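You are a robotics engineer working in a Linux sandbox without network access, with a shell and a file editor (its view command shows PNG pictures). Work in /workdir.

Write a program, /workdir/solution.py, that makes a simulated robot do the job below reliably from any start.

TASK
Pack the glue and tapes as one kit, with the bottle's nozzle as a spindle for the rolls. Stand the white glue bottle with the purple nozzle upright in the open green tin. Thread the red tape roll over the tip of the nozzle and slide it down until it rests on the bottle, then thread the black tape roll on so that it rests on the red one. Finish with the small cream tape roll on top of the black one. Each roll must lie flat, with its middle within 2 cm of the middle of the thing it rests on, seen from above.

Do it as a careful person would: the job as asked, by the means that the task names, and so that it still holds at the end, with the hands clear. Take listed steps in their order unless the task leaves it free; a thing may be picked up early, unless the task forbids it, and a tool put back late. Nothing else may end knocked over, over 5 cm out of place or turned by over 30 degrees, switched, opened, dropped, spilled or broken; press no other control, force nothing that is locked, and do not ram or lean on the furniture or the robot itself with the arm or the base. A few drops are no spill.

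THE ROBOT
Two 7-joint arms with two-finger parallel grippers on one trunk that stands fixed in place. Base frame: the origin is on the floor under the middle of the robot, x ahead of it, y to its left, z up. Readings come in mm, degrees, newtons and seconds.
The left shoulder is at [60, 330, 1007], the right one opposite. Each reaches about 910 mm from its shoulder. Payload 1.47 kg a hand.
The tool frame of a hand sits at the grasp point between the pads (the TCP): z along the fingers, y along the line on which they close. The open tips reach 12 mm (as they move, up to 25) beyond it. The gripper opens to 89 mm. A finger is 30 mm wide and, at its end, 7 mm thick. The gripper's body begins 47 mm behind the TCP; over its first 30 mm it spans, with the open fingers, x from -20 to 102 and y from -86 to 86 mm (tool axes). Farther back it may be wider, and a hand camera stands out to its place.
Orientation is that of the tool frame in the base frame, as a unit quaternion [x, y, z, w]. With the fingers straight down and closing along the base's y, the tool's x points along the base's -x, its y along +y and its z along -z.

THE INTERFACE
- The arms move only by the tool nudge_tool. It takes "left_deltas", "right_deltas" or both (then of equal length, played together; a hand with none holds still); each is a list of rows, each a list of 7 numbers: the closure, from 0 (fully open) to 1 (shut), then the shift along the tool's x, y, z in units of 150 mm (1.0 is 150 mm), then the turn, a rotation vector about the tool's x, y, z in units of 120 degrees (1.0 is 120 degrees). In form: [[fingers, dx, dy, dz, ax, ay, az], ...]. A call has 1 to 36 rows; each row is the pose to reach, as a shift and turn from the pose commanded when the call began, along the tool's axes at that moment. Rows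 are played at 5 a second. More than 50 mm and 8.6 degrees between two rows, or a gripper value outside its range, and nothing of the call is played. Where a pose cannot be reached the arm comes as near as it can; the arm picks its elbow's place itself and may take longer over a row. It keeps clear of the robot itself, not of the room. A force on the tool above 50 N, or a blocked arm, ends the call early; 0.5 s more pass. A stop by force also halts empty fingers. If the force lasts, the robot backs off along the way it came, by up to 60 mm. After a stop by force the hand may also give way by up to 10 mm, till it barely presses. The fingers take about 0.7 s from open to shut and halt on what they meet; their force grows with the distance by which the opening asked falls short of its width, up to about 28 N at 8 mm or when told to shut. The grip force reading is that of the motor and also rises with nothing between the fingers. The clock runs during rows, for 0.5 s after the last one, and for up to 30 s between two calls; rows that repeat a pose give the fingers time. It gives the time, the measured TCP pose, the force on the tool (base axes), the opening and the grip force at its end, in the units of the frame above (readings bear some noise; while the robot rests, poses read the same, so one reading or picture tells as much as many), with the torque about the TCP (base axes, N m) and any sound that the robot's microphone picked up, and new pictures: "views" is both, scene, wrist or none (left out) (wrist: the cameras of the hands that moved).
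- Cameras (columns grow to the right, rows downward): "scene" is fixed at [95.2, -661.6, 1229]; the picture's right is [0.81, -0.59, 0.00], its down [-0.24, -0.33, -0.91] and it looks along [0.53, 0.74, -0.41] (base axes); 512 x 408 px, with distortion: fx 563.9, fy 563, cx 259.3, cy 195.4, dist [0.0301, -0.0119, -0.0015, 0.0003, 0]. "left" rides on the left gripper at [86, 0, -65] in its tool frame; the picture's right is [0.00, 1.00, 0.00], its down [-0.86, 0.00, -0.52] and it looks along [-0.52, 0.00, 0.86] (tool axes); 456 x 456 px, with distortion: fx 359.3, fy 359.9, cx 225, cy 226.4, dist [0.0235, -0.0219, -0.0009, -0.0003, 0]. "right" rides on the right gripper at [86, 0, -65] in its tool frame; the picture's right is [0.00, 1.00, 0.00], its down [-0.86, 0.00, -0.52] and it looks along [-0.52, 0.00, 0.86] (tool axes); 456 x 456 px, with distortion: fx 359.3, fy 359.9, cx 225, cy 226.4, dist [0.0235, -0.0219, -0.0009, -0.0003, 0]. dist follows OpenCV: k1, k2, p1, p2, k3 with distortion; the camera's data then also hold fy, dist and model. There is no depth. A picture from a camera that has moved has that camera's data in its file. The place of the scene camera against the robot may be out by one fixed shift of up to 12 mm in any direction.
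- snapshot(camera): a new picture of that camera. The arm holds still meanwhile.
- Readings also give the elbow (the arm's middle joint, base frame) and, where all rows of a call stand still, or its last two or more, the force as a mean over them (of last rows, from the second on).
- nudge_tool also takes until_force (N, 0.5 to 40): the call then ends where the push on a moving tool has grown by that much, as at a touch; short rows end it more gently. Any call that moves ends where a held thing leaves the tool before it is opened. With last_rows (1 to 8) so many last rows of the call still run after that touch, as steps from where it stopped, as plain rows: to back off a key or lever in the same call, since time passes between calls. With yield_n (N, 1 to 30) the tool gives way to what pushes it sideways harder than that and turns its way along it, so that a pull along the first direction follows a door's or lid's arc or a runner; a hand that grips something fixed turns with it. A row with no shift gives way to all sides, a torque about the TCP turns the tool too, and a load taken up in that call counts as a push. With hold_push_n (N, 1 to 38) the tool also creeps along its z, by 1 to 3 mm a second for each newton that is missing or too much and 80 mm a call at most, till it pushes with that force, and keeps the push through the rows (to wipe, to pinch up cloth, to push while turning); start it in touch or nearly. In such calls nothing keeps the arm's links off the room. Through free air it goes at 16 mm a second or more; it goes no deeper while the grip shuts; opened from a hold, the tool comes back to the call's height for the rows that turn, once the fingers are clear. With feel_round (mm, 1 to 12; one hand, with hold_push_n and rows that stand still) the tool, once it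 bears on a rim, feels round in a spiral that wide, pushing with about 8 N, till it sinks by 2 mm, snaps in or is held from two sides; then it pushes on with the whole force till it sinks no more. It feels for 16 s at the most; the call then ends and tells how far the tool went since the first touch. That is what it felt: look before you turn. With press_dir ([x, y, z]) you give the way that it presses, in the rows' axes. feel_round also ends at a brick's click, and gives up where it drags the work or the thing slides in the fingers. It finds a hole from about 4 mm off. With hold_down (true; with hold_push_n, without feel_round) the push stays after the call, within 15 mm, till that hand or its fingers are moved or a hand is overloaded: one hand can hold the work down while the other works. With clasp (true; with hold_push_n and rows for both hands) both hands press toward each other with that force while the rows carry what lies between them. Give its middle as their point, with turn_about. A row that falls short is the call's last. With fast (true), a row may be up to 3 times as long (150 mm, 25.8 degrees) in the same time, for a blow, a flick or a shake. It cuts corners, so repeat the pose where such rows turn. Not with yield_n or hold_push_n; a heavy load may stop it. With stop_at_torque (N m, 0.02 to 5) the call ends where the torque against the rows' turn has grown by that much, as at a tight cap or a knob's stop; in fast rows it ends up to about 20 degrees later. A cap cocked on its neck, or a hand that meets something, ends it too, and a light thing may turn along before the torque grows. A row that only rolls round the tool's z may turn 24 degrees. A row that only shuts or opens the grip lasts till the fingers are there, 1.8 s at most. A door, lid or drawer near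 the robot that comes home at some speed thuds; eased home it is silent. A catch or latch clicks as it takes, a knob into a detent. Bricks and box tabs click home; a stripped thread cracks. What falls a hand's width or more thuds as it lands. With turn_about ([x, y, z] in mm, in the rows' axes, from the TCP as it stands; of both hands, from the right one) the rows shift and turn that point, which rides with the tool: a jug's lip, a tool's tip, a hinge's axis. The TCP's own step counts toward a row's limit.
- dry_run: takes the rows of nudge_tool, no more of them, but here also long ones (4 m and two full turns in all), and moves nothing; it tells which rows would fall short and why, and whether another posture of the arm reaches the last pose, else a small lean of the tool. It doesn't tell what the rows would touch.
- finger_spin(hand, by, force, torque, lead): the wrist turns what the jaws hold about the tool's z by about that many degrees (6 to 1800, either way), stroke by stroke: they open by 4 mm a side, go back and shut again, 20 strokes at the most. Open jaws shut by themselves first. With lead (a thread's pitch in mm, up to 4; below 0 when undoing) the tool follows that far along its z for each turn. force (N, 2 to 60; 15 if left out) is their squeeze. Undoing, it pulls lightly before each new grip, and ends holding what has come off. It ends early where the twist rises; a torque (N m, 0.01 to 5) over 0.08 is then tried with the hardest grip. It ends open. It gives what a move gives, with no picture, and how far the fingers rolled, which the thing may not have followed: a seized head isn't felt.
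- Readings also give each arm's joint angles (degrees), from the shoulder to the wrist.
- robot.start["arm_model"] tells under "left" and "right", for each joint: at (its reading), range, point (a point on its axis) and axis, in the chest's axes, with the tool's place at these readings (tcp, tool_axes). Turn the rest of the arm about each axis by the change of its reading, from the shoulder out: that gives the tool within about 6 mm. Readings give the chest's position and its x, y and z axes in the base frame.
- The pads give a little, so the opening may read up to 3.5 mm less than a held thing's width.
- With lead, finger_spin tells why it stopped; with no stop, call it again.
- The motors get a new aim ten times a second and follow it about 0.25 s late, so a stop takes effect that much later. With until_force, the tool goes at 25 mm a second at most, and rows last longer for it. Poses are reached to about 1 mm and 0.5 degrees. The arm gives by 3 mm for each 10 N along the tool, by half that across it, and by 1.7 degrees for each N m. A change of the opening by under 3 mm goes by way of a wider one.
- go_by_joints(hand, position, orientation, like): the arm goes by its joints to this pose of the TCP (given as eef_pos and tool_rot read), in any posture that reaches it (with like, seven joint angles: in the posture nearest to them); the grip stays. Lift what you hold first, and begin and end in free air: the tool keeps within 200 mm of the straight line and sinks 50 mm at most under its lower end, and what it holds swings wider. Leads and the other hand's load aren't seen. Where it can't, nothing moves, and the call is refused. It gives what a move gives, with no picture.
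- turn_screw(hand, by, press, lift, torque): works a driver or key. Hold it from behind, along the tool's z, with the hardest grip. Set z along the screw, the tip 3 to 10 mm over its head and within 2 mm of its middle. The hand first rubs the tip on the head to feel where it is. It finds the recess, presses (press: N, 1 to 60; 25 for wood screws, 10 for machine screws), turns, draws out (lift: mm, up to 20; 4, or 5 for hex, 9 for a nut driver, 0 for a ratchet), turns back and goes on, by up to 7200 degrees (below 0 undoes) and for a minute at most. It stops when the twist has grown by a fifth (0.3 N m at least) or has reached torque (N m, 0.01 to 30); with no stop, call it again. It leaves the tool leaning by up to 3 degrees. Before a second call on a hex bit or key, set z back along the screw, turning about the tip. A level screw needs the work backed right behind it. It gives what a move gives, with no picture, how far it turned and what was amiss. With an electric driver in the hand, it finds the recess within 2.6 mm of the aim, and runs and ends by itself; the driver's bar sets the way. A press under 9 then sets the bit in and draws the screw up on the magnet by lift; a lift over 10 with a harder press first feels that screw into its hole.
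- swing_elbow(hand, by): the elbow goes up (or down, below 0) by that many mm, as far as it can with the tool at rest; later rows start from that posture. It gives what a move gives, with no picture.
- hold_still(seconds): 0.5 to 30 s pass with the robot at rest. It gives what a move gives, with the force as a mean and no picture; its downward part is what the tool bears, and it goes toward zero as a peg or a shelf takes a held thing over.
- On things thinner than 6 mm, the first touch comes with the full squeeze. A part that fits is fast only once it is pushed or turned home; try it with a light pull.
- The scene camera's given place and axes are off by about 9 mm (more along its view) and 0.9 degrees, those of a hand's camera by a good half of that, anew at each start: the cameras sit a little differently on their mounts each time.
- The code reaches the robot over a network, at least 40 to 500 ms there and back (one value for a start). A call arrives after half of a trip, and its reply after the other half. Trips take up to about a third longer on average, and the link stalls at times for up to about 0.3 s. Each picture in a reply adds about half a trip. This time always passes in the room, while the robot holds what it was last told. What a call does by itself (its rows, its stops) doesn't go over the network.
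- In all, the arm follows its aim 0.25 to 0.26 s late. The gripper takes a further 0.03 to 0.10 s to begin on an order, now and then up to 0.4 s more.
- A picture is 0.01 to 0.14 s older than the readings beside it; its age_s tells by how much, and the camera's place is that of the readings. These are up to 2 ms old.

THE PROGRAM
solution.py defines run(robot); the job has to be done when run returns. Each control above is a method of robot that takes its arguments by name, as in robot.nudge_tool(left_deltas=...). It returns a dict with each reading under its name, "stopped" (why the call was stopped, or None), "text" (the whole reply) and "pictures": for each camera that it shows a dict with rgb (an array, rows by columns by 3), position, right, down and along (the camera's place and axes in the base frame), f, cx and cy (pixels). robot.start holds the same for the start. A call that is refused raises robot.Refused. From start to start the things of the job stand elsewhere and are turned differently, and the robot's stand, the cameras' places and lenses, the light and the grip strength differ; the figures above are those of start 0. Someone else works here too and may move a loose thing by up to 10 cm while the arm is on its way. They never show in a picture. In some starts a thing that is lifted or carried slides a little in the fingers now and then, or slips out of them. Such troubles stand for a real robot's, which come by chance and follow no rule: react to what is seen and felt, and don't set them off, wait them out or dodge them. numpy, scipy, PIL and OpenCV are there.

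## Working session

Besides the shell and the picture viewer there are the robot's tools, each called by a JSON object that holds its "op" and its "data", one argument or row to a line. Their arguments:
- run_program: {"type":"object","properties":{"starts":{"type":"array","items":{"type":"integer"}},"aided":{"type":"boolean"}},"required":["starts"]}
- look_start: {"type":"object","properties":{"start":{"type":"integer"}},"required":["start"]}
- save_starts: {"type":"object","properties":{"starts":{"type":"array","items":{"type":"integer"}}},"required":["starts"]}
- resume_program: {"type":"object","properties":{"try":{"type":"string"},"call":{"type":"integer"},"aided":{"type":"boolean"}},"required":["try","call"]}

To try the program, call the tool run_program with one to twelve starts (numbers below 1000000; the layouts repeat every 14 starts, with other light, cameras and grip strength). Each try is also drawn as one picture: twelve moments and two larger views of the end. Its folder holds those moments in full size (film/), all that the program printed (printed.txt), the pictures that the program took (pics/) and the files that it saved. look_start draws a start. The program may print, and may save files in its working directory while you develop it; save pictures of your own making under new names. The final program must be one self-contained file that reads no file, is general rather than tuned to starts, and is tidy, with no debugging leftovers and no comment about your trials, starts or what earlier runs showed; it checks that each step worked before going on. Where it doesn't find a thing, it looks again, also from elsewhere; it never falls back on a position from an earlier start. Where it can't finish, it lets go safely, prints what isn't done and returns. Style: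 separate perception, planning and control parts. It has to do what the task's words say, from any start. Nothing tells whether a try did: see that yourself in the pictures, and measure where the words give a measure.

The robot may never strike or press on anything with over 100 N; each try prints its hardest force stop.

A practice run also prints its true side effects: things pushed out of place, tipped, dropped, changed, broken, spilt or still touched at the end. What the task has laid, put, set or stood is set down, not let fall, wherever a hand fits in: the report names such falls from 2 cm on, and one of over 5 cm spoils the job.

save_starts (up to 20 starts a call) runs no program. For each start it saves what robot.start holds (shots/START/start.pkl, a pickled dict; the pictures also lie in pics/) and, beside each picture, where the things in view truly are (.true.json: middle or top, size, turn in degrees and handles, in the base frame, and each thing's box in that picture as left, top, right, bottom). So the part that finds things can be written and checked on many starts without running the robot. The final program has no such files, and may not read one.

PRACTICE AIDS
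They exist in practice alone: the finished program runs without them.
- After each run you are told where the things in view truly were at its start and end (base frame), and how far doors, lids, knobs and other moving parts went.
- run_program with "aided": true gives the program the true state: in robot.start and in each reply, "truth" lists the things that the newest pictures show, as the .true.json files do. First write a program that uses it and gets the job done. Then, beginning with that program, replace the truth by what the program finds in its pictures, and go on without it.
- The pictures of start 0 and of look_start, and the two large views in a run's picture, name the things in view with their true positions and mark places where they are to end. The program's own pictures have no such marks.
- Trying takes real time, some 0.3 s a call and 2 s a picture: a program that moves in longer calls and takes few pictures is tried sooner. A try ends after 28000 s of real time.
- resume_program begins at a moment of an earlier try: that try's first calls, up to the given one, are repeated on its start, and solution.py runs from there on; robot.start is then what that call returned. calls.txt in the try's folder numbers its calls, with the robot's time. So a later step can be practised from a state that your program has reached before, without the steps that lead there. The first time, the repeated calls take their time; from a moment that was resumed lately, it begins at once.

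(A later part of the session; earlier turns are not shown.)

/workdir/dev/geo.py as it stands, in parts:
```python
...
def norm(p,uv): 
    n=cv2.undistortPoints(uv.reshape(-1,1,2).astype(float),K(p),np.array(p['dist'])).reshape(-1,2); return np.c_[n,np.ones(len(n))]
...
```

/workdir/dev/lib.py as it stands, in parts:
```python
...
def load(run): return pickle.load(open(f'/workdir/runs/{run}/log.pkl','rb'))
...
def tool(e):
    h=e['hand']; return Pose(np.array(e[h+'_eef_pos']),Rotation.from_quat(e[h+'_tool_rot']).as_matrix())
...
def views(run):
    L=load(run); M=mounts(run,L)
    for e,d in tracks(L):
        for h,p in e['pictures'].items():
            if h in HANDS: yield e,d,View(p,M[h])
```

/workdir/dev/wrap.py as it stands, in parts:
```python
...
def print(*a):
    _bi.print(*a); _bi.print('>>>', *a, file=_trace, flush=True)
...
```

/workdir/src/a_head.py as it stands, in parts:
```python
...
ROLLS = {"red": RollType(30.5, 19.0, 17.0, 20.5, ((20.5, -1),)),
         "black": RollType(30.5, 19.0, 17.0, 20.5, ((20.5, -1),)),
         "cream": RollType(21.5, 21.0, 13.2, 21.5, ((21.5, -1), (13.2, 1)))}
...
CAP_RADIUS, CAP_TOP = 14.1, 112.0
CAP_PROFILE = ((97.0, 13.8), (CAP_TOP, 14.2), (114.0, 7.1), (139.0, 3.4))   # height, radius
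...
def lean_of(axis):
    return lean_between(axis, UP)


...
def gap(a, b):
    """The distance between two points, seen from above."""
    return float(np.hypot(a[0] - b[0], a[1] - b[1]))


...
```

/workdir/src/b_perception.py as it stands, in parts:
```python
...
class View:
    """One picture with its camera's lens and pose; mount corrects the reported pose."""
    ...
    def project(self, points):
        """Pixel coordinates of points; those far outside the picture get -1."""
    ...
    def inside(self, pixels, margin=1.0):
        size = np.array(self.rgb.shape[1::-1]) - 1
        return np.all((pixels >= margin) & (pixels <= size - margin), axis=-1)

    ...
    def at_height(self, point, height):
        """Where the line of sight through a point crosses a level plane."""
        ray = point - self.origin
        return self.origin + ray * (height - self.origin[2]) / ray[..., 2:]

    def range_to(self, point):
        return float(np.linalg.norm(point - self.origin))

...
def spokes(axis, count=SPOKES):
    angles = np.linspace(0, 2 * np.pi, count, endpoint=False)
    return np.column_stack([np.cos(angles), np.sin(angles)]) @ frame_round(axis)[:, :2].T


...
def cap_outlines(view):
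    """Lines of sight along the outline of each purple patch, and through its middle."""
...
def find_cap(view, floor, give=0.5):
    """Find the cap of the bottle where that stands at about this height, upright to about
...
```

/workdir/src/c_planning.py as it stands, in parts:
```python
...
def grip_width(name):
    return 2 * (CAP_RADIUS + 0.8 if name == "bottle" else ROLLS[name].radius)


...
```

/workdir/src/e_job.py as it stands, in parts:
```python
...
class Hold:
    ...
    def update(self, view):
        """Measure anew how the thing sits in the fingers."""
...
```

```bash
cd /workdir; cat src/e_job.py
```

```text
# ======================================================================================
# The job
# ======================================================================================

STEPS = ("bottle", "red", "black", "cream")
TITLES = {"bottle": "standing the glue bottle in the tin",
          "red": "threading the red roll onto the bottle",
          "black": "threading the black roll onto the red one",
          "cream": "laying the cream roll on the black one"}
SURVEY_SPOTS = ((620, 255, 0, 30), (560, 40, -20, 35), (720, 330, 0, 35), (520, 400, 20, 20),
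                (700, 120, -15, 35), (470, 170, 0, 20))     # x, y, heading, tilt of the left hand
SURVEY_HEIGHT, TRAVEL_HEIGHT = 320.0, 250.0         # of a hand over the bench
CLEAR_HEIGHT = 190.0                                # where the fingers pass over the nozzle
CARRY_HEIGHT = 160.0                                # where a roll's underside does
TOUCH_FORCE = 2.0
MOST_SETBACKS = 12


class Scout:
    """Keeps track of where the things are, with the hand cameras."""

    def __init__(self, arms):
        self.arms = arms
        self.mounts = {hand: np.zeros(6) for hand in HANDS}
        self.bench = BENCH_HEIGHT
        self.loose = {}                 # the last sighting of each thing that is not packed yet
        self.spots = []                 # places on the bench from which things were taken
        self.packed = []
        self.spindle = None             # the top of the cap, once the bottle stands in the tin
        self.tin = None

    def view(self, arm):
        return View(arm.picture(), self.mounts[arm.hand])

    def take_turn(self, hand):
        """Park the other hand and lift this one to where it can travel."""
        for other in self.arms.values():
            if other.hand != hand:
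                self.park(other)
        self.lift(self.arms[hand])
        return self.arms[hand]

    def lift(self, arm):
        arm.rise(self.bench + CLEAR_HEIGHT)
        if arm.pose.position[2] < self.bench + TRAVEL_HEIGHT - 5:
            high = arm.pose.at_height(self.bench + TRAVEL_HEIGHT)
            arm.move(arm.kinematics.within_reach(high) or high)

    def park(self, arm):
        place = Pose(np.array([430.0, arm.kinematics.side * 400, self.bench + SURVEY_HEIGHT]), tool_axes(0, 20))
        if np.linalg.norm(arm.pose.position - place.position) > 20:
            self.lift(arm)
            arm.travel(place)

    def note(self, view):
        """Remember the tin and all loose things that a view shows on the bench."""
        self.tin = find_tin(view, self.bench) or self.tin
        seen = {name: find(view, name, self.bench) for name in STEPS if name not in self.packed}
        seen = {name: self.grounded(view, name, sighting) for name, sighting in seen.items() if sighting}
        self.loose.update(seen)
        return seen

    def floor_at(self, point):
        return self.bench + (TIN_FLOOR if self.tin and self.tin.distance(point) < 0 else 0.0)

    def grounded(self, view, name, sighting):
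        """A sighting moved along its line of sight to the height that its support gives it."""
        height = self.floor_at(sighting.point) + feature_height(name)
        return Sighting(view.at_height(sighting.point, height), UP, sighting.support)

    def survey_from(self, arm, spot):
        x, y, heading, tilt = spot
        side = arm.kinematics.side
        arm.travel(Pose(np.array([x, side * y, self.bench + SURVEY_HEIGHT]), tool_axes(side * heading, tilt)))
        self.note(self.view(arm))

    def search(self, found):
        """Look over the bench from one place after another until found() holds."""
        for spot in SURVEY_SPOTS:
            for hand in HANDS:
                if found():
                    return
                self.survey_from(self.take_turn(hand), spot)
        if not found():
            raise Setback("not all things are to be seen")

    def calibrate(self, hand):
        """Measure the camera's mount by looking at the nearest roll from several sides."""
        arm = self.take_turn(hand)
        home = (580.0, arm.kinematics.side * 200)
        for _ in range(3):
            target = min((s.point for name, s in self.loose.items() if name != "bottle"), key=lambda p: gap(p, home))
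            records = []
            for height, *angles in CALIBRATION_VIEWS:
                pose = viewpoint(arm.kinematics, target, self.bench + height, *angles)
                if pose is not None and arm.move(pose, look=True):
                    view = View(arm.picture())
                    found = ((name, find_roll(view, name, self.bench)) for name in ROLLS)
                    records += [(view, name, s.point) for name, s in found if s and s.support > 0.8]
                    self.note(view)
            if len(records) >= 4:
                mount, bench, misfits = calibrate(records, self.bench)
                if misfits.max() < 1.0:
                    self.mounts[hand], self.bench = mount, bench
                    view.remount(mount)
                    self.note(view)
                    return
        raise Setback(f"the {hand} camera could not be calibrated")

    def watch(self, arm, name):
        """Where a loose thing is now; if it has moved, where it comes to rest. None if unseen."""
        for _ in range(8):
            last = self.loose.get(name)
            seen = self.note(self.view(arm)).get(name)
            if seen is None or (last and gap(seen.point, last.point) < 3):
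                return seen
        return None

    def surroundings(self, without):
        posts = [(*s.point[:2], ROLLS[name].radius, s.point[2])
                 for name, s in self.loose.items() if name not in (without, "bottle")]
        if self.packed:
            posts += [(*self.spindle[:2], ROLLS["red"].radius, self.seat(len(self.packed))),
                      (*self.spindle[:2], CAP_RADIUS, self.seat(0) + BOTTLE_HEIGHT)]
        return Surroundings(self.bench, self.tin, posts)

    def seat(self, step):
        """The height at which the thing of this step comes to rest."""
        below = [SEAT_HEIGHT] + [ROLLS[name].height for name in STEPS[1:]]
        return self.bench + TIN_FLOOR + sum(below[:step])


@dataclass
class Hold:
    """A thing in a hand, with its sighted feature and its axis in the tool's frame."""
    name: str
    arm: Arm
    grasp: Grasp
    point: np.ndarray
    axis: np.ndarray

    def foot(self):
        """Where the middle of the thing's underside is now."""
        return self.arm.measured().to_base(self.point - self.axis * feature_height(self.name))

    def pose(self, foot, heading):
        """The tool's pose that holds the thing upright with its underside's middle at foot."""
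        axes = tool_axes(heading, self.grasp.tilt)
        axes = turn_onto(axes @ self.axis, UP) @ axes
        return Pose(foot + UP * feature_height(self.name) - axes @ self.point, axes)

    def check(self):
        if self.arm.width() < 0.6 * self.grasp.width:
            raise Setback(f"the {self.name} one is not between the fingers")

    def update(self, view):
        """Measure anew how the thing sits in the fingers."""
        self.check()
        tool = self.arm.measured()
        point, axis = tool.to_base(self.point), tool.axes @ self.axis
        if self.name == "bottle":       # its cap tells its pose only roughly
            seen = find_cap(view, point[2] - CAP_TOP, give=15.0)
            if not seen or seen.support < 0.6 or (lean_between(seen.axis, axis) < 5 and np.linalg.norm(seen.point - point) < 7):
                note("hold kept", seen and (seen.support, lean_between(seen.axis, axis), seen.point - point))  # DEV
                return
        else:
            seen = refind_roll(view, self.name, point, axis)
        if seen and np.linalg.norm(seen.point - point) < 25:
            if lean_between(seen.axis, axis) > 3 or np.linalg.norm(seen.point - point) > 3: print("hold changed", self.name, (seen.point - point).round(1), round(lean_between(seen.axis, axis), 1), round(seen.support, 2))  # DEV
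            self.point, self.axis = tool.to_tool(seen.point), seen.axis @ tool.axes
        else: print("hold unseen", self.name)  # DEV


class Job:
    def __init__(self, robot):
        self.arms = {hand: Arm(robot, hand) for hand in HANDS}
        self.scout = Scout(self.arms)
        self.hold = None
        self.failed = []                # grasps that came to nothing in the current step

    def run(self):
        scout = self.scout
        for arm in self.arms.values():
            scout.survey_from(arm, SURVEY_SPOTS[0])
        scout.search(lambda: scout.tin and len(scout.loose) == len(STEPS))
        for hand in HANDS:
            scout.calibrate(hand)
        setbacks = 0
        while len(scout.packed) < len(STEPS) and setbacks < MOST_SETBACKS:
            name = STEPS[len(scout.packed)]
            try:
                self.pick(name)
                arm = self.hold.arm
                self.stand() if name == "bottle" else self.thread()
                self.review(arm, name)
                self.failed = []
            except Setback as setback:
                print(f"While {TITLES[name]}: {setback}.")
                setbacks += 1
                self.let_go()

    # --- picking up ---

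    def pick(self, name):
        scout = self.scout
        scout.search(lambda: name in scout.loose)
        for _ in range(5):
            grasp = self.plan(name)
            arm = scout.take_turn(grasp.hand)
            if self.approach(arm, name, grasp):
                break
        else:
            raise Setback("it does not keep still")
        arm.set_opening(0.0)
        tool = arm.measured()
        taken = scout.loose.pop(name)
        self.hold = Hold(name, arm, grasp, tool.to_tool(taken.point), taken.axis @ tool.axes)
        scout.spots.append(np.r_[taken.point[:2], scout.bench])
        if abs(arm.width() - grasp.width) > 4:
            self.failed.append(grasp)
            raise Setback("the fingers did not close on it properly")
        arm.go(arm.pose.raised(TIN_HEIGHT + 20), speed=80.0, look=True)
        self.hold.update(scout.view(arm))

    def plan(self, name):
        scout = self.scout
        middle = np.r_[scout.tin.centre, 0.0] if name == "bottle" else scout.spindle * [1, 1, 0]
        rise = grip_height(name)
        goals = [middle + UP * (height + rise) for height in
                 (scout.seat(STEPS.index(name)), scout.bench + (80 if name == "bottle" else CARRY_HEIGHT))]
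        grasp = plan_grasp({hand: arm.kinematics for hand, arm in self.arms.items()},
                           grip_point(name, scout.loose[name]), grip_width(name), scout.bench + CLEAR_HEIGHT, goals,
                           scout.surroundings(name), self.failed)
        if grasp is None:
            del scout.loose[name]
            raise Setback("no hand can get at it")
        return grasp

    def approach(self, arm, name, grasp):
        """Bring the open fingers down round a thing, looking on the way.
        Tells whether it is still where the grasp was planned for."""
        scout = self.scout
        planned = scout.loose[name].point
        pose = grasp.pose(grip_point(name, scout.loose[name]))
        above = arm.kinematics.within_reach(pose.at_height(scout.bench + TRAVEL_HEIGHT))
        arm.set_opening(grasp.opening)
        arm.travel(above)
        seen = scout.watch(arm, name)
        if seen is None:
            del scout.loose[name]
            raise Setback("it is no longer where it was")
        if gap(seen.point, planned) > 10:
            return False
        pose = grasp.pose(grip_point(name, seen))
        if gap(above.position, pose.position) > 15:
            arm.go(pose.at_height(scout.bench + CLEAR_HEIGHT))
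        arm.go(pose.raised(60.0), look=True)
        seen = scout.watch(arm, name)
        if seen is None or gap(seen.point, planned) > 10:
            return False
        pose = grasp.pose(grip_point(name, seen))
        if not arm.move(pose, speed=25.0, look=True, touch=3.0):
            arm.go(arm.pose.raised(2.0), look=True)
        last = scout.note(scout.view(arm)).get(name)
        if last is None or gap(last.point, seen.point) > 4:
            return False
        if arm.pose.position[2] > pose.position[2] + 6:
            self.failed.append(grasp)
            return False
        return True

    # --- putting in place ---

    def carry(self, foot, short=0.0, speed=130.0):
        """Bring the held thing's underside to a point, or so far short of it; look from there."""
        hold, arm = self.hold, self.hold.arm
        heading = arm.kinematics.bearing(foot)
        pose = hold.pose(foot - short * flat(heading), heading)
        arm.rise(pose.position[2])
        arrived = arm.move(pose, speed, look=True)
        hold.check()
        if not arrived:
            raise Setback("the hand could not get there")
        view = self.scout.view(arm)
        hold.update(view)
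        return view

    def aim(self, place, short, locate):
        """Carry the held thing up to a place and find that with locate(view), from higher
        up if need be; follow it if it has moved. Gives the place."""
        for _ in range(6):
            for back, up in ((0, 0), (40, 90), (130, 110)):
                seen = locate(self.carry(place + UP * up, short + back))
                if seen is not None:
                    break
            else:
                raise Setback("the place for it is not to be seen")
            moved, place = gap(seen, place), np.r_[seen[:2], place[2]]
            if moved < 6 and up == 0:
                return place
        raise Setback("the place for it does not keep still")

    def lower(self, foot, heading, speed, look=False):
        """Lower the held thing until it touches; gives the height of its underside then."""
        hold, arm = self.hold, self.hold.arm
        touched = not arm.move(hold.pose(foot, heading), speed, look, touch=TOUCH_FORCE)
        hold.check()
        return hold.foot()[2] if touched else None

    def release(self):
        hold, arm = self.hold, self.hold.arm
        self.hold = None
        arm.set_opening(min(arm.width() + 22, OPEN_WIDTH), steps=4)
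        arm.rise(arm.pose.position[2] + 70, speed=60.0)

    def stand(self):
        """Stand the held bottle in the middle of the tin."""
        scout, hold = self.scout, self.hold

        def locate(view):
            tin = find_tin(view, scout.bench)
            scout.tin = tin or scout.tin
            return tin and tin.centre

        place = self.aim(np.r_[scout.tin.centre, scout.bench + TIN_HEIGHT + 20], 0.0, locate)
        heading, floor = hold.arm.kinematics.bearing(place), scout.seat(0)
        height = self.lower(np.r_[place[:2], floor + 12], heading, 25.0) or self.lower(np.r_[place[:2], floor - 12], heading, 10.0)
        if height is None or abs(height - floor) > 9:
            raise Setback("it did not come down on the floor of the tin")
        scout.spindle = np.r_[hold.foot()[:2], floor + CAP_TOP]
        self.release()

    def thread(self):
        """Slide the held roll down the nozzle until it rests."""
        scout, hold, arm = self.scout, self.hold, self.hold.arm
        seat, floor = scout.seat(len(scout.packed)), scout.seat(0)
        short = 55 + 0.6 * max(0, hold.grasp.tilt - 25)

        def locate(view):
            scout.tin = find_tin(view, scout.bench) or scout.tin
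            if hold.name == "cream":
                ring = find_roll(view, "black", seat - ROLLS["black"].height, give=5.0)
                return ring and view.at_height(ring.point, seat)
            cap = find_cap(view, floor)
            return cap and view.at_height(cap.point, floor + CAP_TOP)

        for attempt in range(6):
            place = self.aim(np.r_[scout.spindle[:2], scout.bench + CARRY_HEIGHT], short, locate)
            scout.spindle = np.r_[place[:2], floor + CAP_TOP]
            heading = arm.kinematics.bearing(place)
            arm.move(hold.pose(place, heading), speed=60.0)
            hold.check()
            ready = np.r_[place[:2], max(floor + CAP_TOP + 5, seat + 6)]
            if self.lower(ready, heading, 25.0, look=True) is None:
                hold.update(scout.view(arm))
                ready[:2] -= (arm.measured().position - arm.pose.position)[:2]
                height = self.lower(ready, heading, 10.0) or self.lower(np.r_[ready[:2], seat - 10], heading, 10.0, look=True)
                (note if attempt == 0 else print)("thread", hold.name, attempt, height and round(height - seat, 1), (ready - place).round(1))  # DEV
                through = np.r_[place[:2], min(seat + ROLLS[hold.name].height, floor + BOTTLE_HEIGHT - 3)]
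                if height is not None and abs(height - seat) < 7 and nozzle_at(scout.view(arm), through):
                    return self.release()
            arm.rise(hold.pose(place, heading).position[2], speed=40.0)
        raise Setback("it does not go onto the nozzle")

    # --- checking and giving way ---

    def review(self, arm, name):
        """Look whether the thing just put down is in its place."""
        scout = self.scout
        step = STEPS.index(name)
        for swing in (0, 25, -25):
            pose = viewpoint(arm.kinematics, scout.spindle, scout.bench + 215, swing, 15.0, ahead=-4.0)
            if pose is None:
                continue
            arm.go(pose, look=True)
            view = scout.view(arm)
            scout.tin = find_tin(view, scout.bench) or scout.tin
            seen = find(view, name, scout.seat(step), give=0.5 if name == "bottle" else 10.0)
            if seen:
                height = scout.seat(step) + feature_height(name)
                point = view.at_height(seen.point, height)
                note("review", name, round(gap(point, scout.spindle), 1), round(seen.point[2] - height, 1), round(lean_of(seen.axis), 1), round(seen.support, 2))  # DEV
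                if name == "bottle":
                    scout.spindle = point
                if scout.tin.distance(point) < -15 and gap(point, scout.spindle) < 12 and lean_of(seen.axis) < 10:
                    scout.packed.append(name)
                    return
        raise Setback("it is not seen in its place")

    def put_aside(self):
        """Set the held thing down on a free spot of the bench."""
        scout, hold, arm = self.scout, self.hold, self.hold.arm
        ring = 38 * spokes(UP, 12) + 5 * UP
        for spot in sorted(scout.spots, key=lambda spot: gap(spot, hold.foot())):
            heading = arm.kinematics.bearing(spot)
            pose = hold.pose(spot, heading)
            points = np.vstack([spot + ring, pose.to_base(hand_points(hold.grasp.opening, hold.grasp.width))])
            if scout.surroundings(hold.name).clearance(points) > 2 and arm.kinematics.strain(pose) < np.inf:
                self.carry(spot + UP * (CARRY_HEIGHT if scout.packed else TIN_HEIGHT + 20))
                self.lower(spot + 15 * UP, heading, 25.0) or self.lower(spot - 15 * UP, heading, 10.0)
                scout.loose[hold.name] = Sighting(spot + UP * feature_height(hold.name), UP, 1.0)
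                return self.release()
        self.lower(np.r_[hold.foot()[:2], scout.bench - 15], heading_of(arm.pose.axes @ [1, 0, 1]), 15.0)
        self.release()

    def let_go(self):
        """Leave the hands empty: whatever is still held is set down, not dropped."""
        if self.hold is None:
            return
        arm = self.hold.arm
        try:
            self.hold.check()
            if self.hold.foot()[2] < self.scout.bench + 8:
                return self.release()
            self.put_aside()
        except Setback:
            arm.set_opening(self.hold.grasp.opening)
            self.hold = None


def run(robot):
    job = Job(robot)
    try:
        job.run()
    except Setback as setback:
        print(f"Gave up: {setback}.")
    for arm in job.arms.values():
        job.scout.park(arm)
    for name in STEPS[len(job.scout.packed):]:
        print(f"Not done: {TITLES[name]}.")
```

```bash
cd /workdir; cat dev/lib.py; echo ------; cat dev/t_all.py; echo ------; cat dev/show.py; echo -----; cat dev/events.py; ls runs; du -sh runs; df -h . | tail -1
```

```text
import sys,pickle,json,time,glob,numpy as np
exec(open('/workdir/src/a_head.py').read()+open('/workdir/src/b_perception.py').read()+open('/workdir/src/b2_calib.py').read()+open('/workdir/src/c_planning.py').read())
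def truths(T):
    T=[t for t in T if 'centre' in t]
    tp=[t for t in T if t['name']=='insulating tape']; g=lambda n:[t for t in T if t['name']==n]
    return tp,g('paper tape roll'),g('glue bottle'),g('battery tin')
def start_truth(i):
    out={}
    for c in ['scene','left','right']:
        T=json.load(open(f'/workdir/shots/{i}/pics/000_{c}.true.json'))['things']
        tp,cr,bo,ti=truths(T)
        if len(tp)==2: out['red'],out['black']=tp
        if cr: out['cream']=cr[0]
        if bo: out['bottle']=bo[0]
        if ti: out["tin"]=ti[0]
    return out
def pics(run):
    for e in pickle.load(open(f'/workdir/runs/{run}/log.pkl','rb')):
        for h,p in e['pictures'].items(): yield e,h,p
def run_truth(run):
    out={}
    for e in pickle.load(open(f'/workdir/runs/{run}/log.pkl','rb')):
        tp,cr,bo,ti=truths(e['truth'])
        if len(tp)==2: out['red'],out['black']=tp
        if cr: out['cream']=cr[0]
        if bo: out['bottle']=bo[0]
        if ti: out['tin']=ti[0]
    return out
def load(run): return pickle.load(open(f'/workdir/runs/{run}/log.pkl','rb'))
def tracks(L):
    """per log entry: dict name->truth for the things reported in that entry (fresh pictures only)"""
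    last={}
    for e in L:
        if not e['pictures'] or not e['truth']: yield e,{}; continue
        tp,cr,bo,ti=truths(e['truth']); d={}
        if cr: d['cream']=cr[0]
        if bo: d['bottle']=bo[0]
        if ti: d['tin']=ti[0]
        if len(tp)==2: d['red'],d['black']=tp
        elif len(tp)==1:
            c=[n for n in('red','black') if n in last]
            if len(c)==2:
                held=[n for n in c if abs(e[e['hand']+'_gripper_width']-60.5)<4 and gap(tp[0]['centre'],e[e['hand']+'_eef_pos'])<25]
                n=min(c,key=lambda n:np.linalg.norm(np.subtract(last[n]['centre'],tp[0]['centre'])))
                if held: n=last.get('held',n)
                d[n]=tp[0]
        for n in('red','black'):
            if n in d and np.linalg.norm(np.subtract(d[n]['centre'],e[e['hand']+'_eef_pos']))<30: last['held']=n
        last.update(d); yield e,d
def tool(e):
    h=e['hand']; return Pose(np.array(e[h+'_eef_pos']),Rotation.from_quat(e[h+'_tool_rot']).as_matrix())
import os
def mounts(run,L=None):
    f=f'/workdir/runs/{run}/mounts.pkl'
    if os.path.exists(f): return pickle.load(open(f,'rb'))
    L=L or load(run); out={}
    for hand in HANDS:
        rec=[]
        for e in L:
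            if 'calibrate' in e['stack'] and hand in e['pictures']:
                v=View(e['pictures'][hand])
                for n in ROLLS:
                    r=find_roll(v,n,750)
                    if r and r.support>0.8: rec.append((v,n,r.point))
        out[hand]=calibrate(rec,750)[0] if len(rec)>3 else np.zeros(6)
    pickle.dump(out,open(f,'wb')); return out
def views(run):
    L=load(run); M=mounts(run,L)
    for e,d in tracks(L):
        for h,p in e['pictures'].items():
            if h in HANDS: yield e,d,View(p,M[h])
------
exec(open('dev/lib.py').read())
np.set_printoptions(precision=1,suppress=True,linewidth=200)
names=sys.argv[1].split(','); out=[]
for run in sys.argv[2:]:
    run=run.split('/')[-1]
    for e,d,v in views(run):
        for n in names:
            t=d.get(n)
            if not t or t['tilt']>15: continue
            fl=(t['foot_top_z'][0]+t['foot_top_z'][1])/2-(70 if n=='bottle' else ROLLS[n].height/2); c=np.r_[t['centre'][:2],fl+feature_height(n)]
            if not v.inside(v.project(c),35): continue
            if any(gap(d[m]['centre'],c)<20 and d[m]['centre'][2]>t['centre'][2] and (n!='bottle' or m!='red') for m in ROLLS if m!=n and m in d): continue
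            held=abs(e[e['hand']+'_gripper_width']-grip_width(n))<4 and np.linalg.norm(tool(e).position-c)<30
            r=refind_roll(v,n,c,UP) if held and n!="bottle" else find(v,n,fl,15 if held else 0.5)
            out.append((run,e['n'],n,held,v.range_to(c),None if r is None else (r.point-c,gap(v.at_height(r.point,c[2]),c),lean_of(r.axis),t['tilt'],r.support,r.axis@tool(e).axes),e['stack'][-1]))
for n in names:
    for lab,f in(('held',lambda o:o[3]),('near',lambda o:not o[3] and o[4]<150),('mid',lambda o:not o[3] and 150<=o[4]<280),('far',lambda o:not o[3] and o[4]>=280)):
        O=[o for o in out if o[2]==n and f(o)]; G=[o[5] for o in O if o[5]]
        if not O: continue
        if G: print(n,lab,f'{len(G)}/{len(O)} dz',np.percentile([g[0][2] for g in G],[0,50,100]),'xy',np.percentile([g[1] for g in G],[50,90,100]),'tilterr',np.percentile([abs(g[2]-g[3]) for g in G],[50,90,100]),'sup',np.percentile([g[4]*100 for g in G],[0,10,50]))
        print('    miss',[(o[0][4:],o[1]) for o in O if not o[5]][:12]) if len(G)<len(O) else None
------
exec(open('dev/lib.py').read())
ims=[]; cols=int(sys.argv[1])
for a in sys.argv[2:]:
    run,ns=a.split(':'); L=load(run)
    for n in ns.split(','):
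        e=[e for e in L if e['n']==int(n)][0]
        for h,p in e['pictures'].items():
            im=np.ascontiguousarray(p['rgb'][...,::-1]); im=cv2.resize(im,(400,400),interpolation=cv2.INTER_AREA)
            cv2.putText(im,f'{run} #{n} {h[0]}',(3,14),0,.5,(0,255,255)); ims.append(im)
while len(ims)%cols: ims.append(ims[0]*0)
cv2.imwrite('viz/a.png',np.vstack([np.hstack(ims[i:i+cols]) for i in range(0,len(ims),cols)]))
-----
exec(open('dev/lib.py').read())
for run in sys.argv[1:]:
    run=run.split('/')[-1]; L=load(run); last={}; held={}; ev=[]
    for e,d in tracks(L):
        h=e['hand']; T=tool(e)
        for n,t in d.items():
            c=np.array(t['centre']); w=e[h+'_gripper_width']
            inhand=n!='tin' and abs(w-grip_width(n))<5 and np.linalg.norm(c-T.position)<(75 if n=='bottle' else 35)
            if inhand:
                loc=T.to_tool(c)
                if n in held and (np.linalg.norm(loc-held[n][0])>2.5 or abs(t['tilt']-held[n][1])>3): ev.append(f"#{e['n']} {n} SLID {(loc-held[n][0]).round(0)} tilt{t['tilt']}")
                held[n]=(loc,t['tilt']); last.pop(n,None); continue
            if n in held and 'review' not in e['stack']: ev.append(f"#{e['n']} {n} LOST at {c} tilt{t['tilt']}")
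            held.pop(n,None)
            if n in last and np.linalg.norm(c-last[n])>3: ev.append(f"#{e['n']}({e['stack'][-1] if e['stack'][-1]!='picture' else e['stack'][-3]} z{T.position[2]:.0f}) {n} moved {np.linalg.norm(c-last[n]):.0f}"+(f" tilt{t['tilt']}" if t['tilt'] else ''))
            last[n]=c
    print(run,'; '.join(ev))
002_start0
003_start0
004_start0
005_start1
006_start0
007_start1
007_start10
007_start11
007_start12
007_start13
007_start2
007_start3
007_start4
007_start6
007_start7
007_start8
007_start9
008_start0
009_start1
009_start2
009_start3
009_start4
009_start5
009_start6
010_start10
010_start11
010_start12
010_start13
010_start14
010_start15
010_start16
010_start17
010_start18
010_start7
010_start8
010_start9
011_start12
011_start19
011_start20
011_start21
011_start22
011_start23
011_start24
011_start25
011_start26
011_start27
011_start28
011_start29
1.7G	runs
/dev/vda        252G  3.1G   79G   4% /
```

```bash
cd /workdir; python dev/show.py 4 011_start12:74 011_start24:$(python - <<'E'
exec(open('dev/lib.py').read())
L=load('011_start24')
print(','.join(str(e['n']) for e in L if e['pictures'] and ('stand' in e['stack'] or 'aim' in e['stack'] or e['stack'][-1]=='pick'))[:40].rsplit(',',1)[0])
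E
); time python dev/t_all.py bottle runs/011_* runs/010_*
```

```text
bottle held 52/56 dz [-6.1  1.1  5.2] xy [1.4 2.7 3.6] tilterr [1.  2.8 7.5] sup [55.1 64.4 76.2]
    miss [('start19', 35), ('start24', 35), ('start26', 28), ('start17', 27)]
bottle near 43/64 dz [-2.6  1.3  5. ] xy [1.1 1.8 3.2] tilterr [0.9 1.7 4. ] sup [51.2 70.8 82.9]
    miss [('start19', 53), ('start20', 62), ('start21', 63), ('start22', 58), ('start23', 52), ('start23', 54), ('start24', 53), ('start25', 71), ('start26', 50), ('start28', 63), ('start29', 52), ('start10', 62)]
bottle mid 212/249 dz [-17.3   0.6   7.3] xy [1.2 2.7 3.4] tilterr [1.  2.3 3.5] sup [52.7 60.3 82.2]
    miss [('start12', 57), ('start12', 60), ('start12', 63), ('start12', 66), ('start12', 68), ('start12', 71), ('start12', 74), ('start12', 93), ('start12', 96), ('start12', 99), ('start12', 102), ('start12', 105)]
bottle far 45/71 dz [-11.    4.1  11.3] xy [1.4 3.3 5. ] tilterr [1.4 2.1 2.8] sup [67.8 89.  99.4]
    miss [('start12', 224), ('start12', 236), ('start12', 248), ('start12', 260), ('start12', 272), ('start12', 284), ('start12', 296), ('start12', 308), ('start12', 320), ('start12', 332), ('start12', 344), ('start12', 356)]
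real	7m55.994s
user	7m8.635s
sys	0m12.452s
```

View /workdir/viz/a.png

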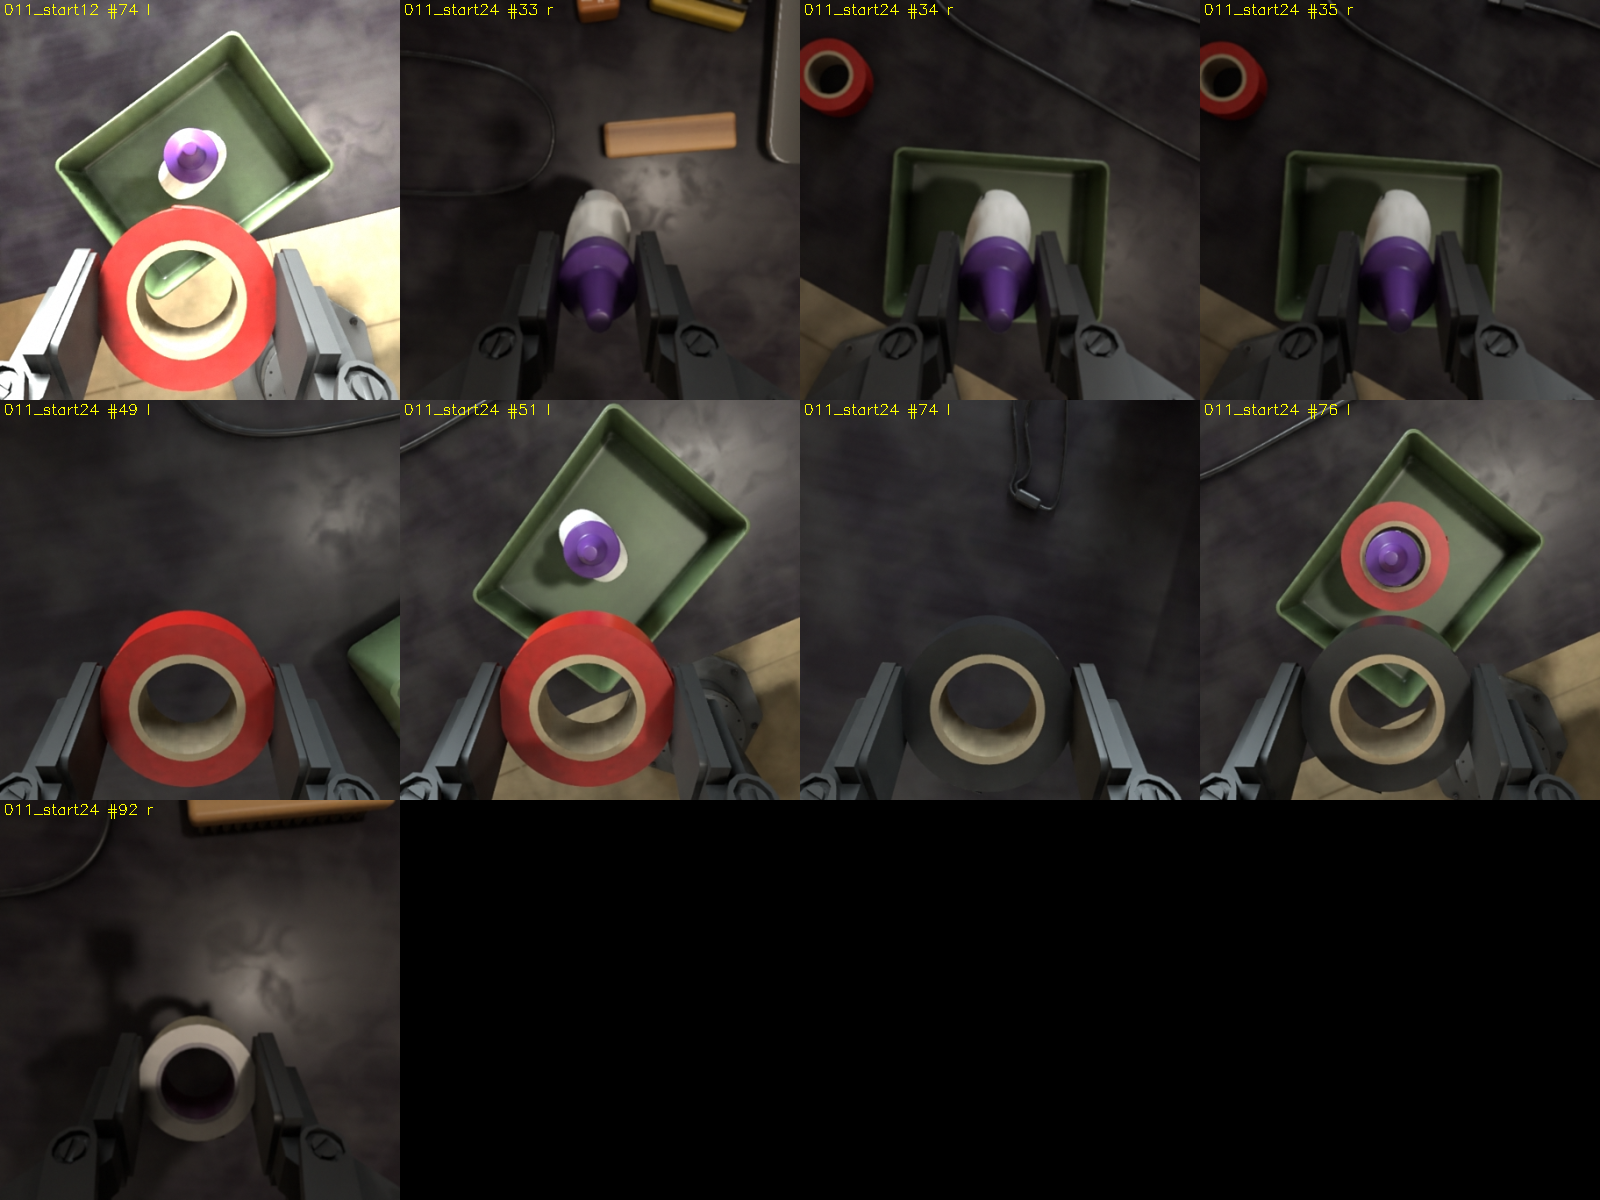

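```bash
cd /workdir; cat > dev/mkcap.py <<'E'
exec(open('dev/lib.py').read())
out=[]
for run in sys.argv[2:]:
    run=run.split('/')[-1]
    for e,d,v in views(run):
        if run=='011_start12' and e['n']>130: break
        t=d.get('bottle')
        if not t or t['tilt']>15: continue
        fl=(t['foot_top_z'][0]+t['foot_top_z'][1])/2-70; c=np.r_[t['centre'][:2],fl+CAP_TOP]
        if not v.inside(v.project(c),35): continue
        over=[m for m in ROLLS if m in d and gap(d[m]['centre'],c)<20 and d[m]['centre'][2]>t['centre'][2]]
        held=abs(e[e['hand']+'_gripper_width']-grip_width('bottle'))<4 and np.linalg.norm(tool(e).position-c)<30
        v.rgb=v.rgb.astype(np.uint8)
        out.append(dict(run=run,n=e['n'],held=held,over=over,c=c,fl=fl,t=t,view=v.__dict__,tool=(tool(e).position,tool(e).axes),stack=e['stack']))
pickle.dump(out,open(sys.argv[1],'wb')); print(len(out))
E
time python dev/mkcap.py dev/cap.pkl runs/009_* runs/010_* runs/011_* ; python - <<'E'
import pickle
D=pickle.load(open('/workdir/dev/cap.pkl','rb')); print([d['t'] for d in D if d['held']][5])
E
```

```text
646
{'name': 'glue bottle', 'centre': [688.0, -200.0, 891.0], 'size': [53.0, 34.0, 140.0], 'yaw': -25.0, 'tilt': 0, 'foot_top_z': [820.0, 961.0]}
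real	0m6.117s
user	0m3.445s
sys	0m2.640s
```

```bash
cd /workdir; cat > dev/t_cap.py <<'E'
exec(open('dev/lib.py').read())
np.set_printoptions(precision=1,suppress=True,linewidth=200)
D=pickle.load(open('dev/cap.pkl','rb'))
def mk(d):
    v=View.__new__(View); v.__dict__.update(d['view']); v.rgb=v.rgb.astype(np.float32); return v
def crop(d,r,v):
    p=v.project(d['c']); s=max(30,v.focal*36/v.range_to(d['c'])); k=125/s
    M=np.array([[k,0,125-k*p[0]],[0,k,125-k*p[1]]]); im=cv2.warpAffine(np.ascontiguousarray(d['view']['rgb'][...,::-1]),M,(250,250),flags=cv2.INTER_CUBIC)
    for rays,_ in cap_outlines(v):
        for q in v.project(v.origin+100*rays): cv2.circle(im,tuple(int(x) for x in M@np.r_[q,1]),1,(0,255,0),-1)
    if r:
        for hh,rr in CAP_PROFILE:
            for q in v.project(r.point+r.axis*(hh-CAP_TOP)+rr*spokes(r.axis,36)): cv2.circle(im,tuple(int(x) for x in M@np.r_[q,1]),0,(0,255,255),-1)
    cv2.putText(im,f"{d['run']}#{d['n']} {r and round(r.support,2)}",(2,12),0,.4,(0,255,255)); return im
if __name__=='__main__':
    res=[]; t0=time.time()
    for d in D:
        if len(d['over'])>1: continue
        v=mk(d); r=find_cap(v,d['fl'],15 if d['held'] else .5)
        lab='held' if d['held'] else 'red' if d['over'] else 'near' if v.range_to(d['c'])<150 else 'mid' if v.range_to(d['c'])<280 else 'far'
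        res.append((lab,d,r,v))
    print(time.time()-t0,len(res)); ims=[]
    for lab in('held','near','mid','red','far'):
        O=[o for o in res if o[0]==lab]; G=[o for o in O if o[2]]
        print(lab,len(G),len(O),'dz',np.percentile([r.point[2]-d['c'][2] for _,d,r,v in G],[0,10,50,90,100]),'xy',np.percentile([gap(v.at_height(r.point,d['c'][2]),d['c']) for _,d,r,v in G],[50,90,100]),
          'tilt',np.percentile([abs(lean_of(r.axis)-d['t']['tilt']) for _,d,r,v in G],[50,90,100]),'sup',np.percentile([100*r.support for _,d,r,v in G],[0,10,50]))
        if lab in sys.argv[1:]:
            W=sorted(O,key=lambda o:o[2].support if o[2] else 0)
            ims+=[crop(d,r,v) for _,d,r,v in W[:12]]
    if ims:
        while len(ims)%6: ims.append(ims[0]*0)
        cv2.imwrite('viz/a.png',np.vstack([np.hstack(ims[i:i+6]) for i in range(0,len(ims),6)]))
E
python dev/t_cap.py held mid
```

```text
41.58385753631592 473
held 65 69 dz [-17.6  -1.    1.1   3.2   5.2] xy [1.5 2.7 3.7] tilt [ 1.1  2.8 11.4] sup [52.8 63.2 76. ]
near 35 35 dz [-1.  -0.4  1.5  3.2  5. ] xy [1.2 1.8 3.2] tilt [1.1 1.9 4. ] sup [61.2 72.1 86.8]
mid 190 209 dz [-17.3  -2.9   0.3   4.2   7.3] xy [1.1 2.5 3.2] tilt [1.  2.2 3.5] sup [53.9 66.6 82.3]
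red 70 99 dz [-9.2 -4.   1.2  5.   6.1] xy [1.  1.9 2.8] tilt [0.4 1.2 2.7] sup [51.2 74.1 84.2]
far 57 61 dz [-11.   -4.7   4.1   9.7  11.3] xy [1.4 3.  5. ] tilt [1.3 2.  2.8] sup [67.8 88.3 98.6]
```

View /workdir/viz/a.png

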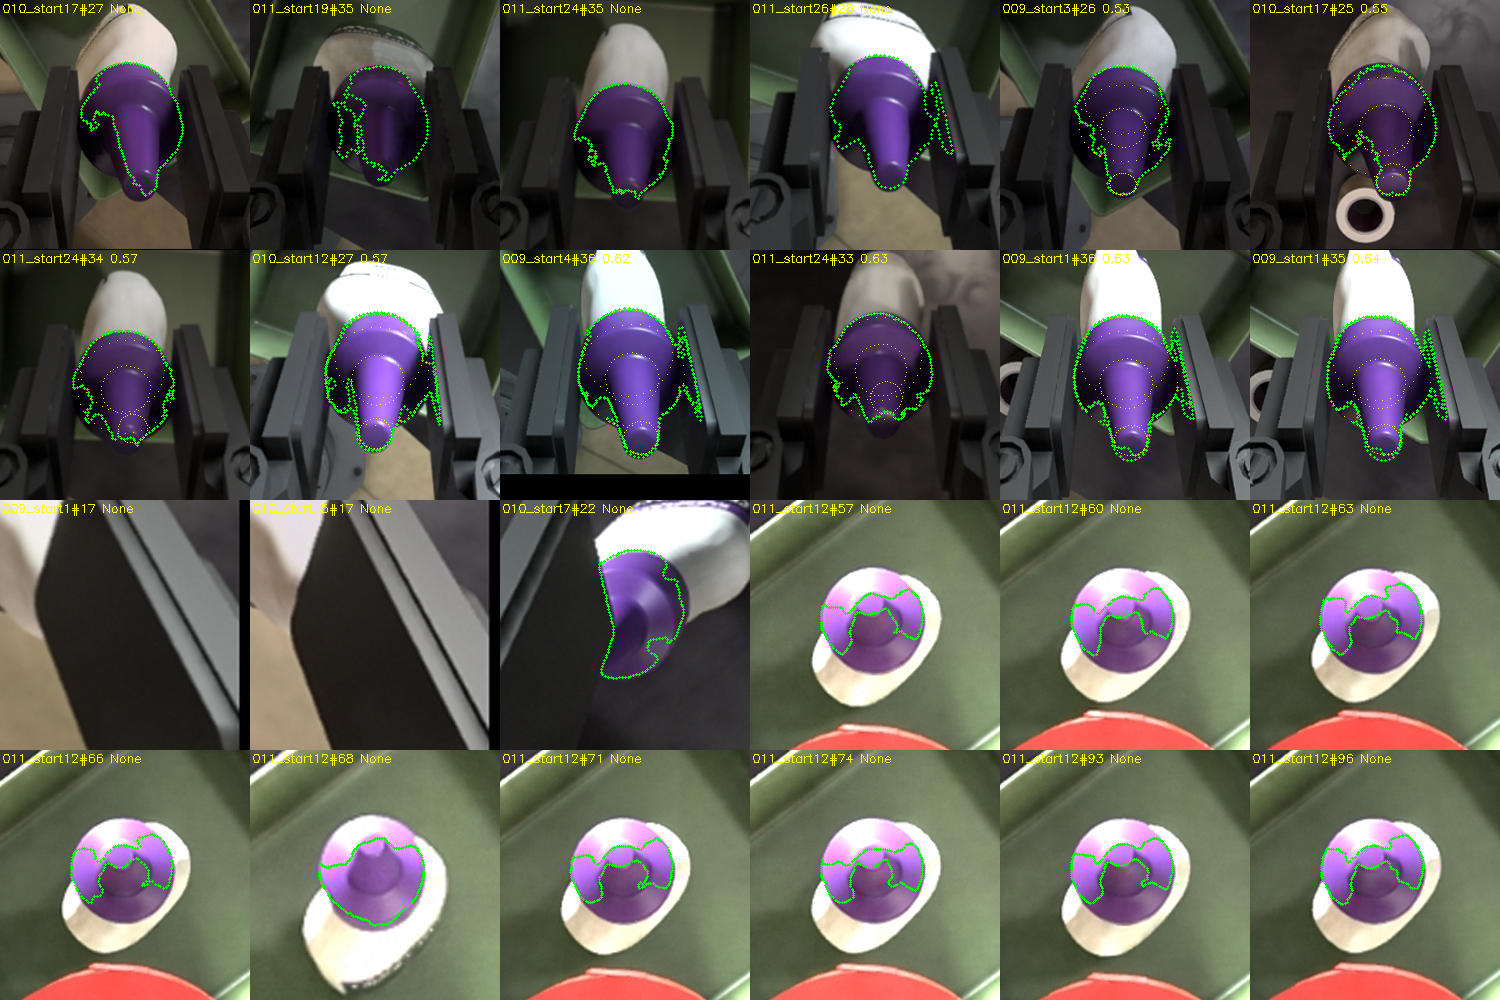

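```bash
cd /workdir; cat > dev/t_cap2.py <<'E'
__name__='x'
exec(open('dev/t_cap.py').read())
sel=[('010_start17',27),('011_start19',35),('011_start24',35),('011_start26',28),('009_start1',36),('011_start12',57),('011_start12',68)]
S=[d for d in D if (d['run'],d['n']) in sel]+[d for d in D if len(d['over'])==1][::25]+[d for d in D if not d['over'] and not d['held']][::70]
ims=[]
for d in S[:15]:
    v=mk(d); p=v.project(d['c']); s=max(30,v.focal*36/v.range_to(d['c'])); k=100/s
    M=np.array([[k,0,100-k*p[0]],[0,k,100-k*p[1]]]); W=lambda a:cv2.warpAffine(np.ascontiguousarray(a),M,(200,200),flags=cv2.INTER_CUBIC)
    r,g,b=np.moveaxis(cv2.GaussianBlur(v.rgb,(0,0),.7),-1,0)
    P=np.log((b+6)/(g+6)); Q=(b-g)/np.sqrt(b+g+12)/10
    gr=lambda a:np.repeat(np.clip(W(a)*180+60,0,255).astype(np.uint8)[...,None],3,2)
    ims.append(np.hstack([W(d['view']['rgb'][...,::-1]),gr(P),gr(Q)]))
while len(ims)%3: ims.append(ims[0]*0)
cv2.imwrite('viz/a.png',np.vstack([np.hstack(ims[i:i+3]) for i in range(0,len(ims),3)]))
E
python dev/t_cap2.py
```

```text
(no output)
```

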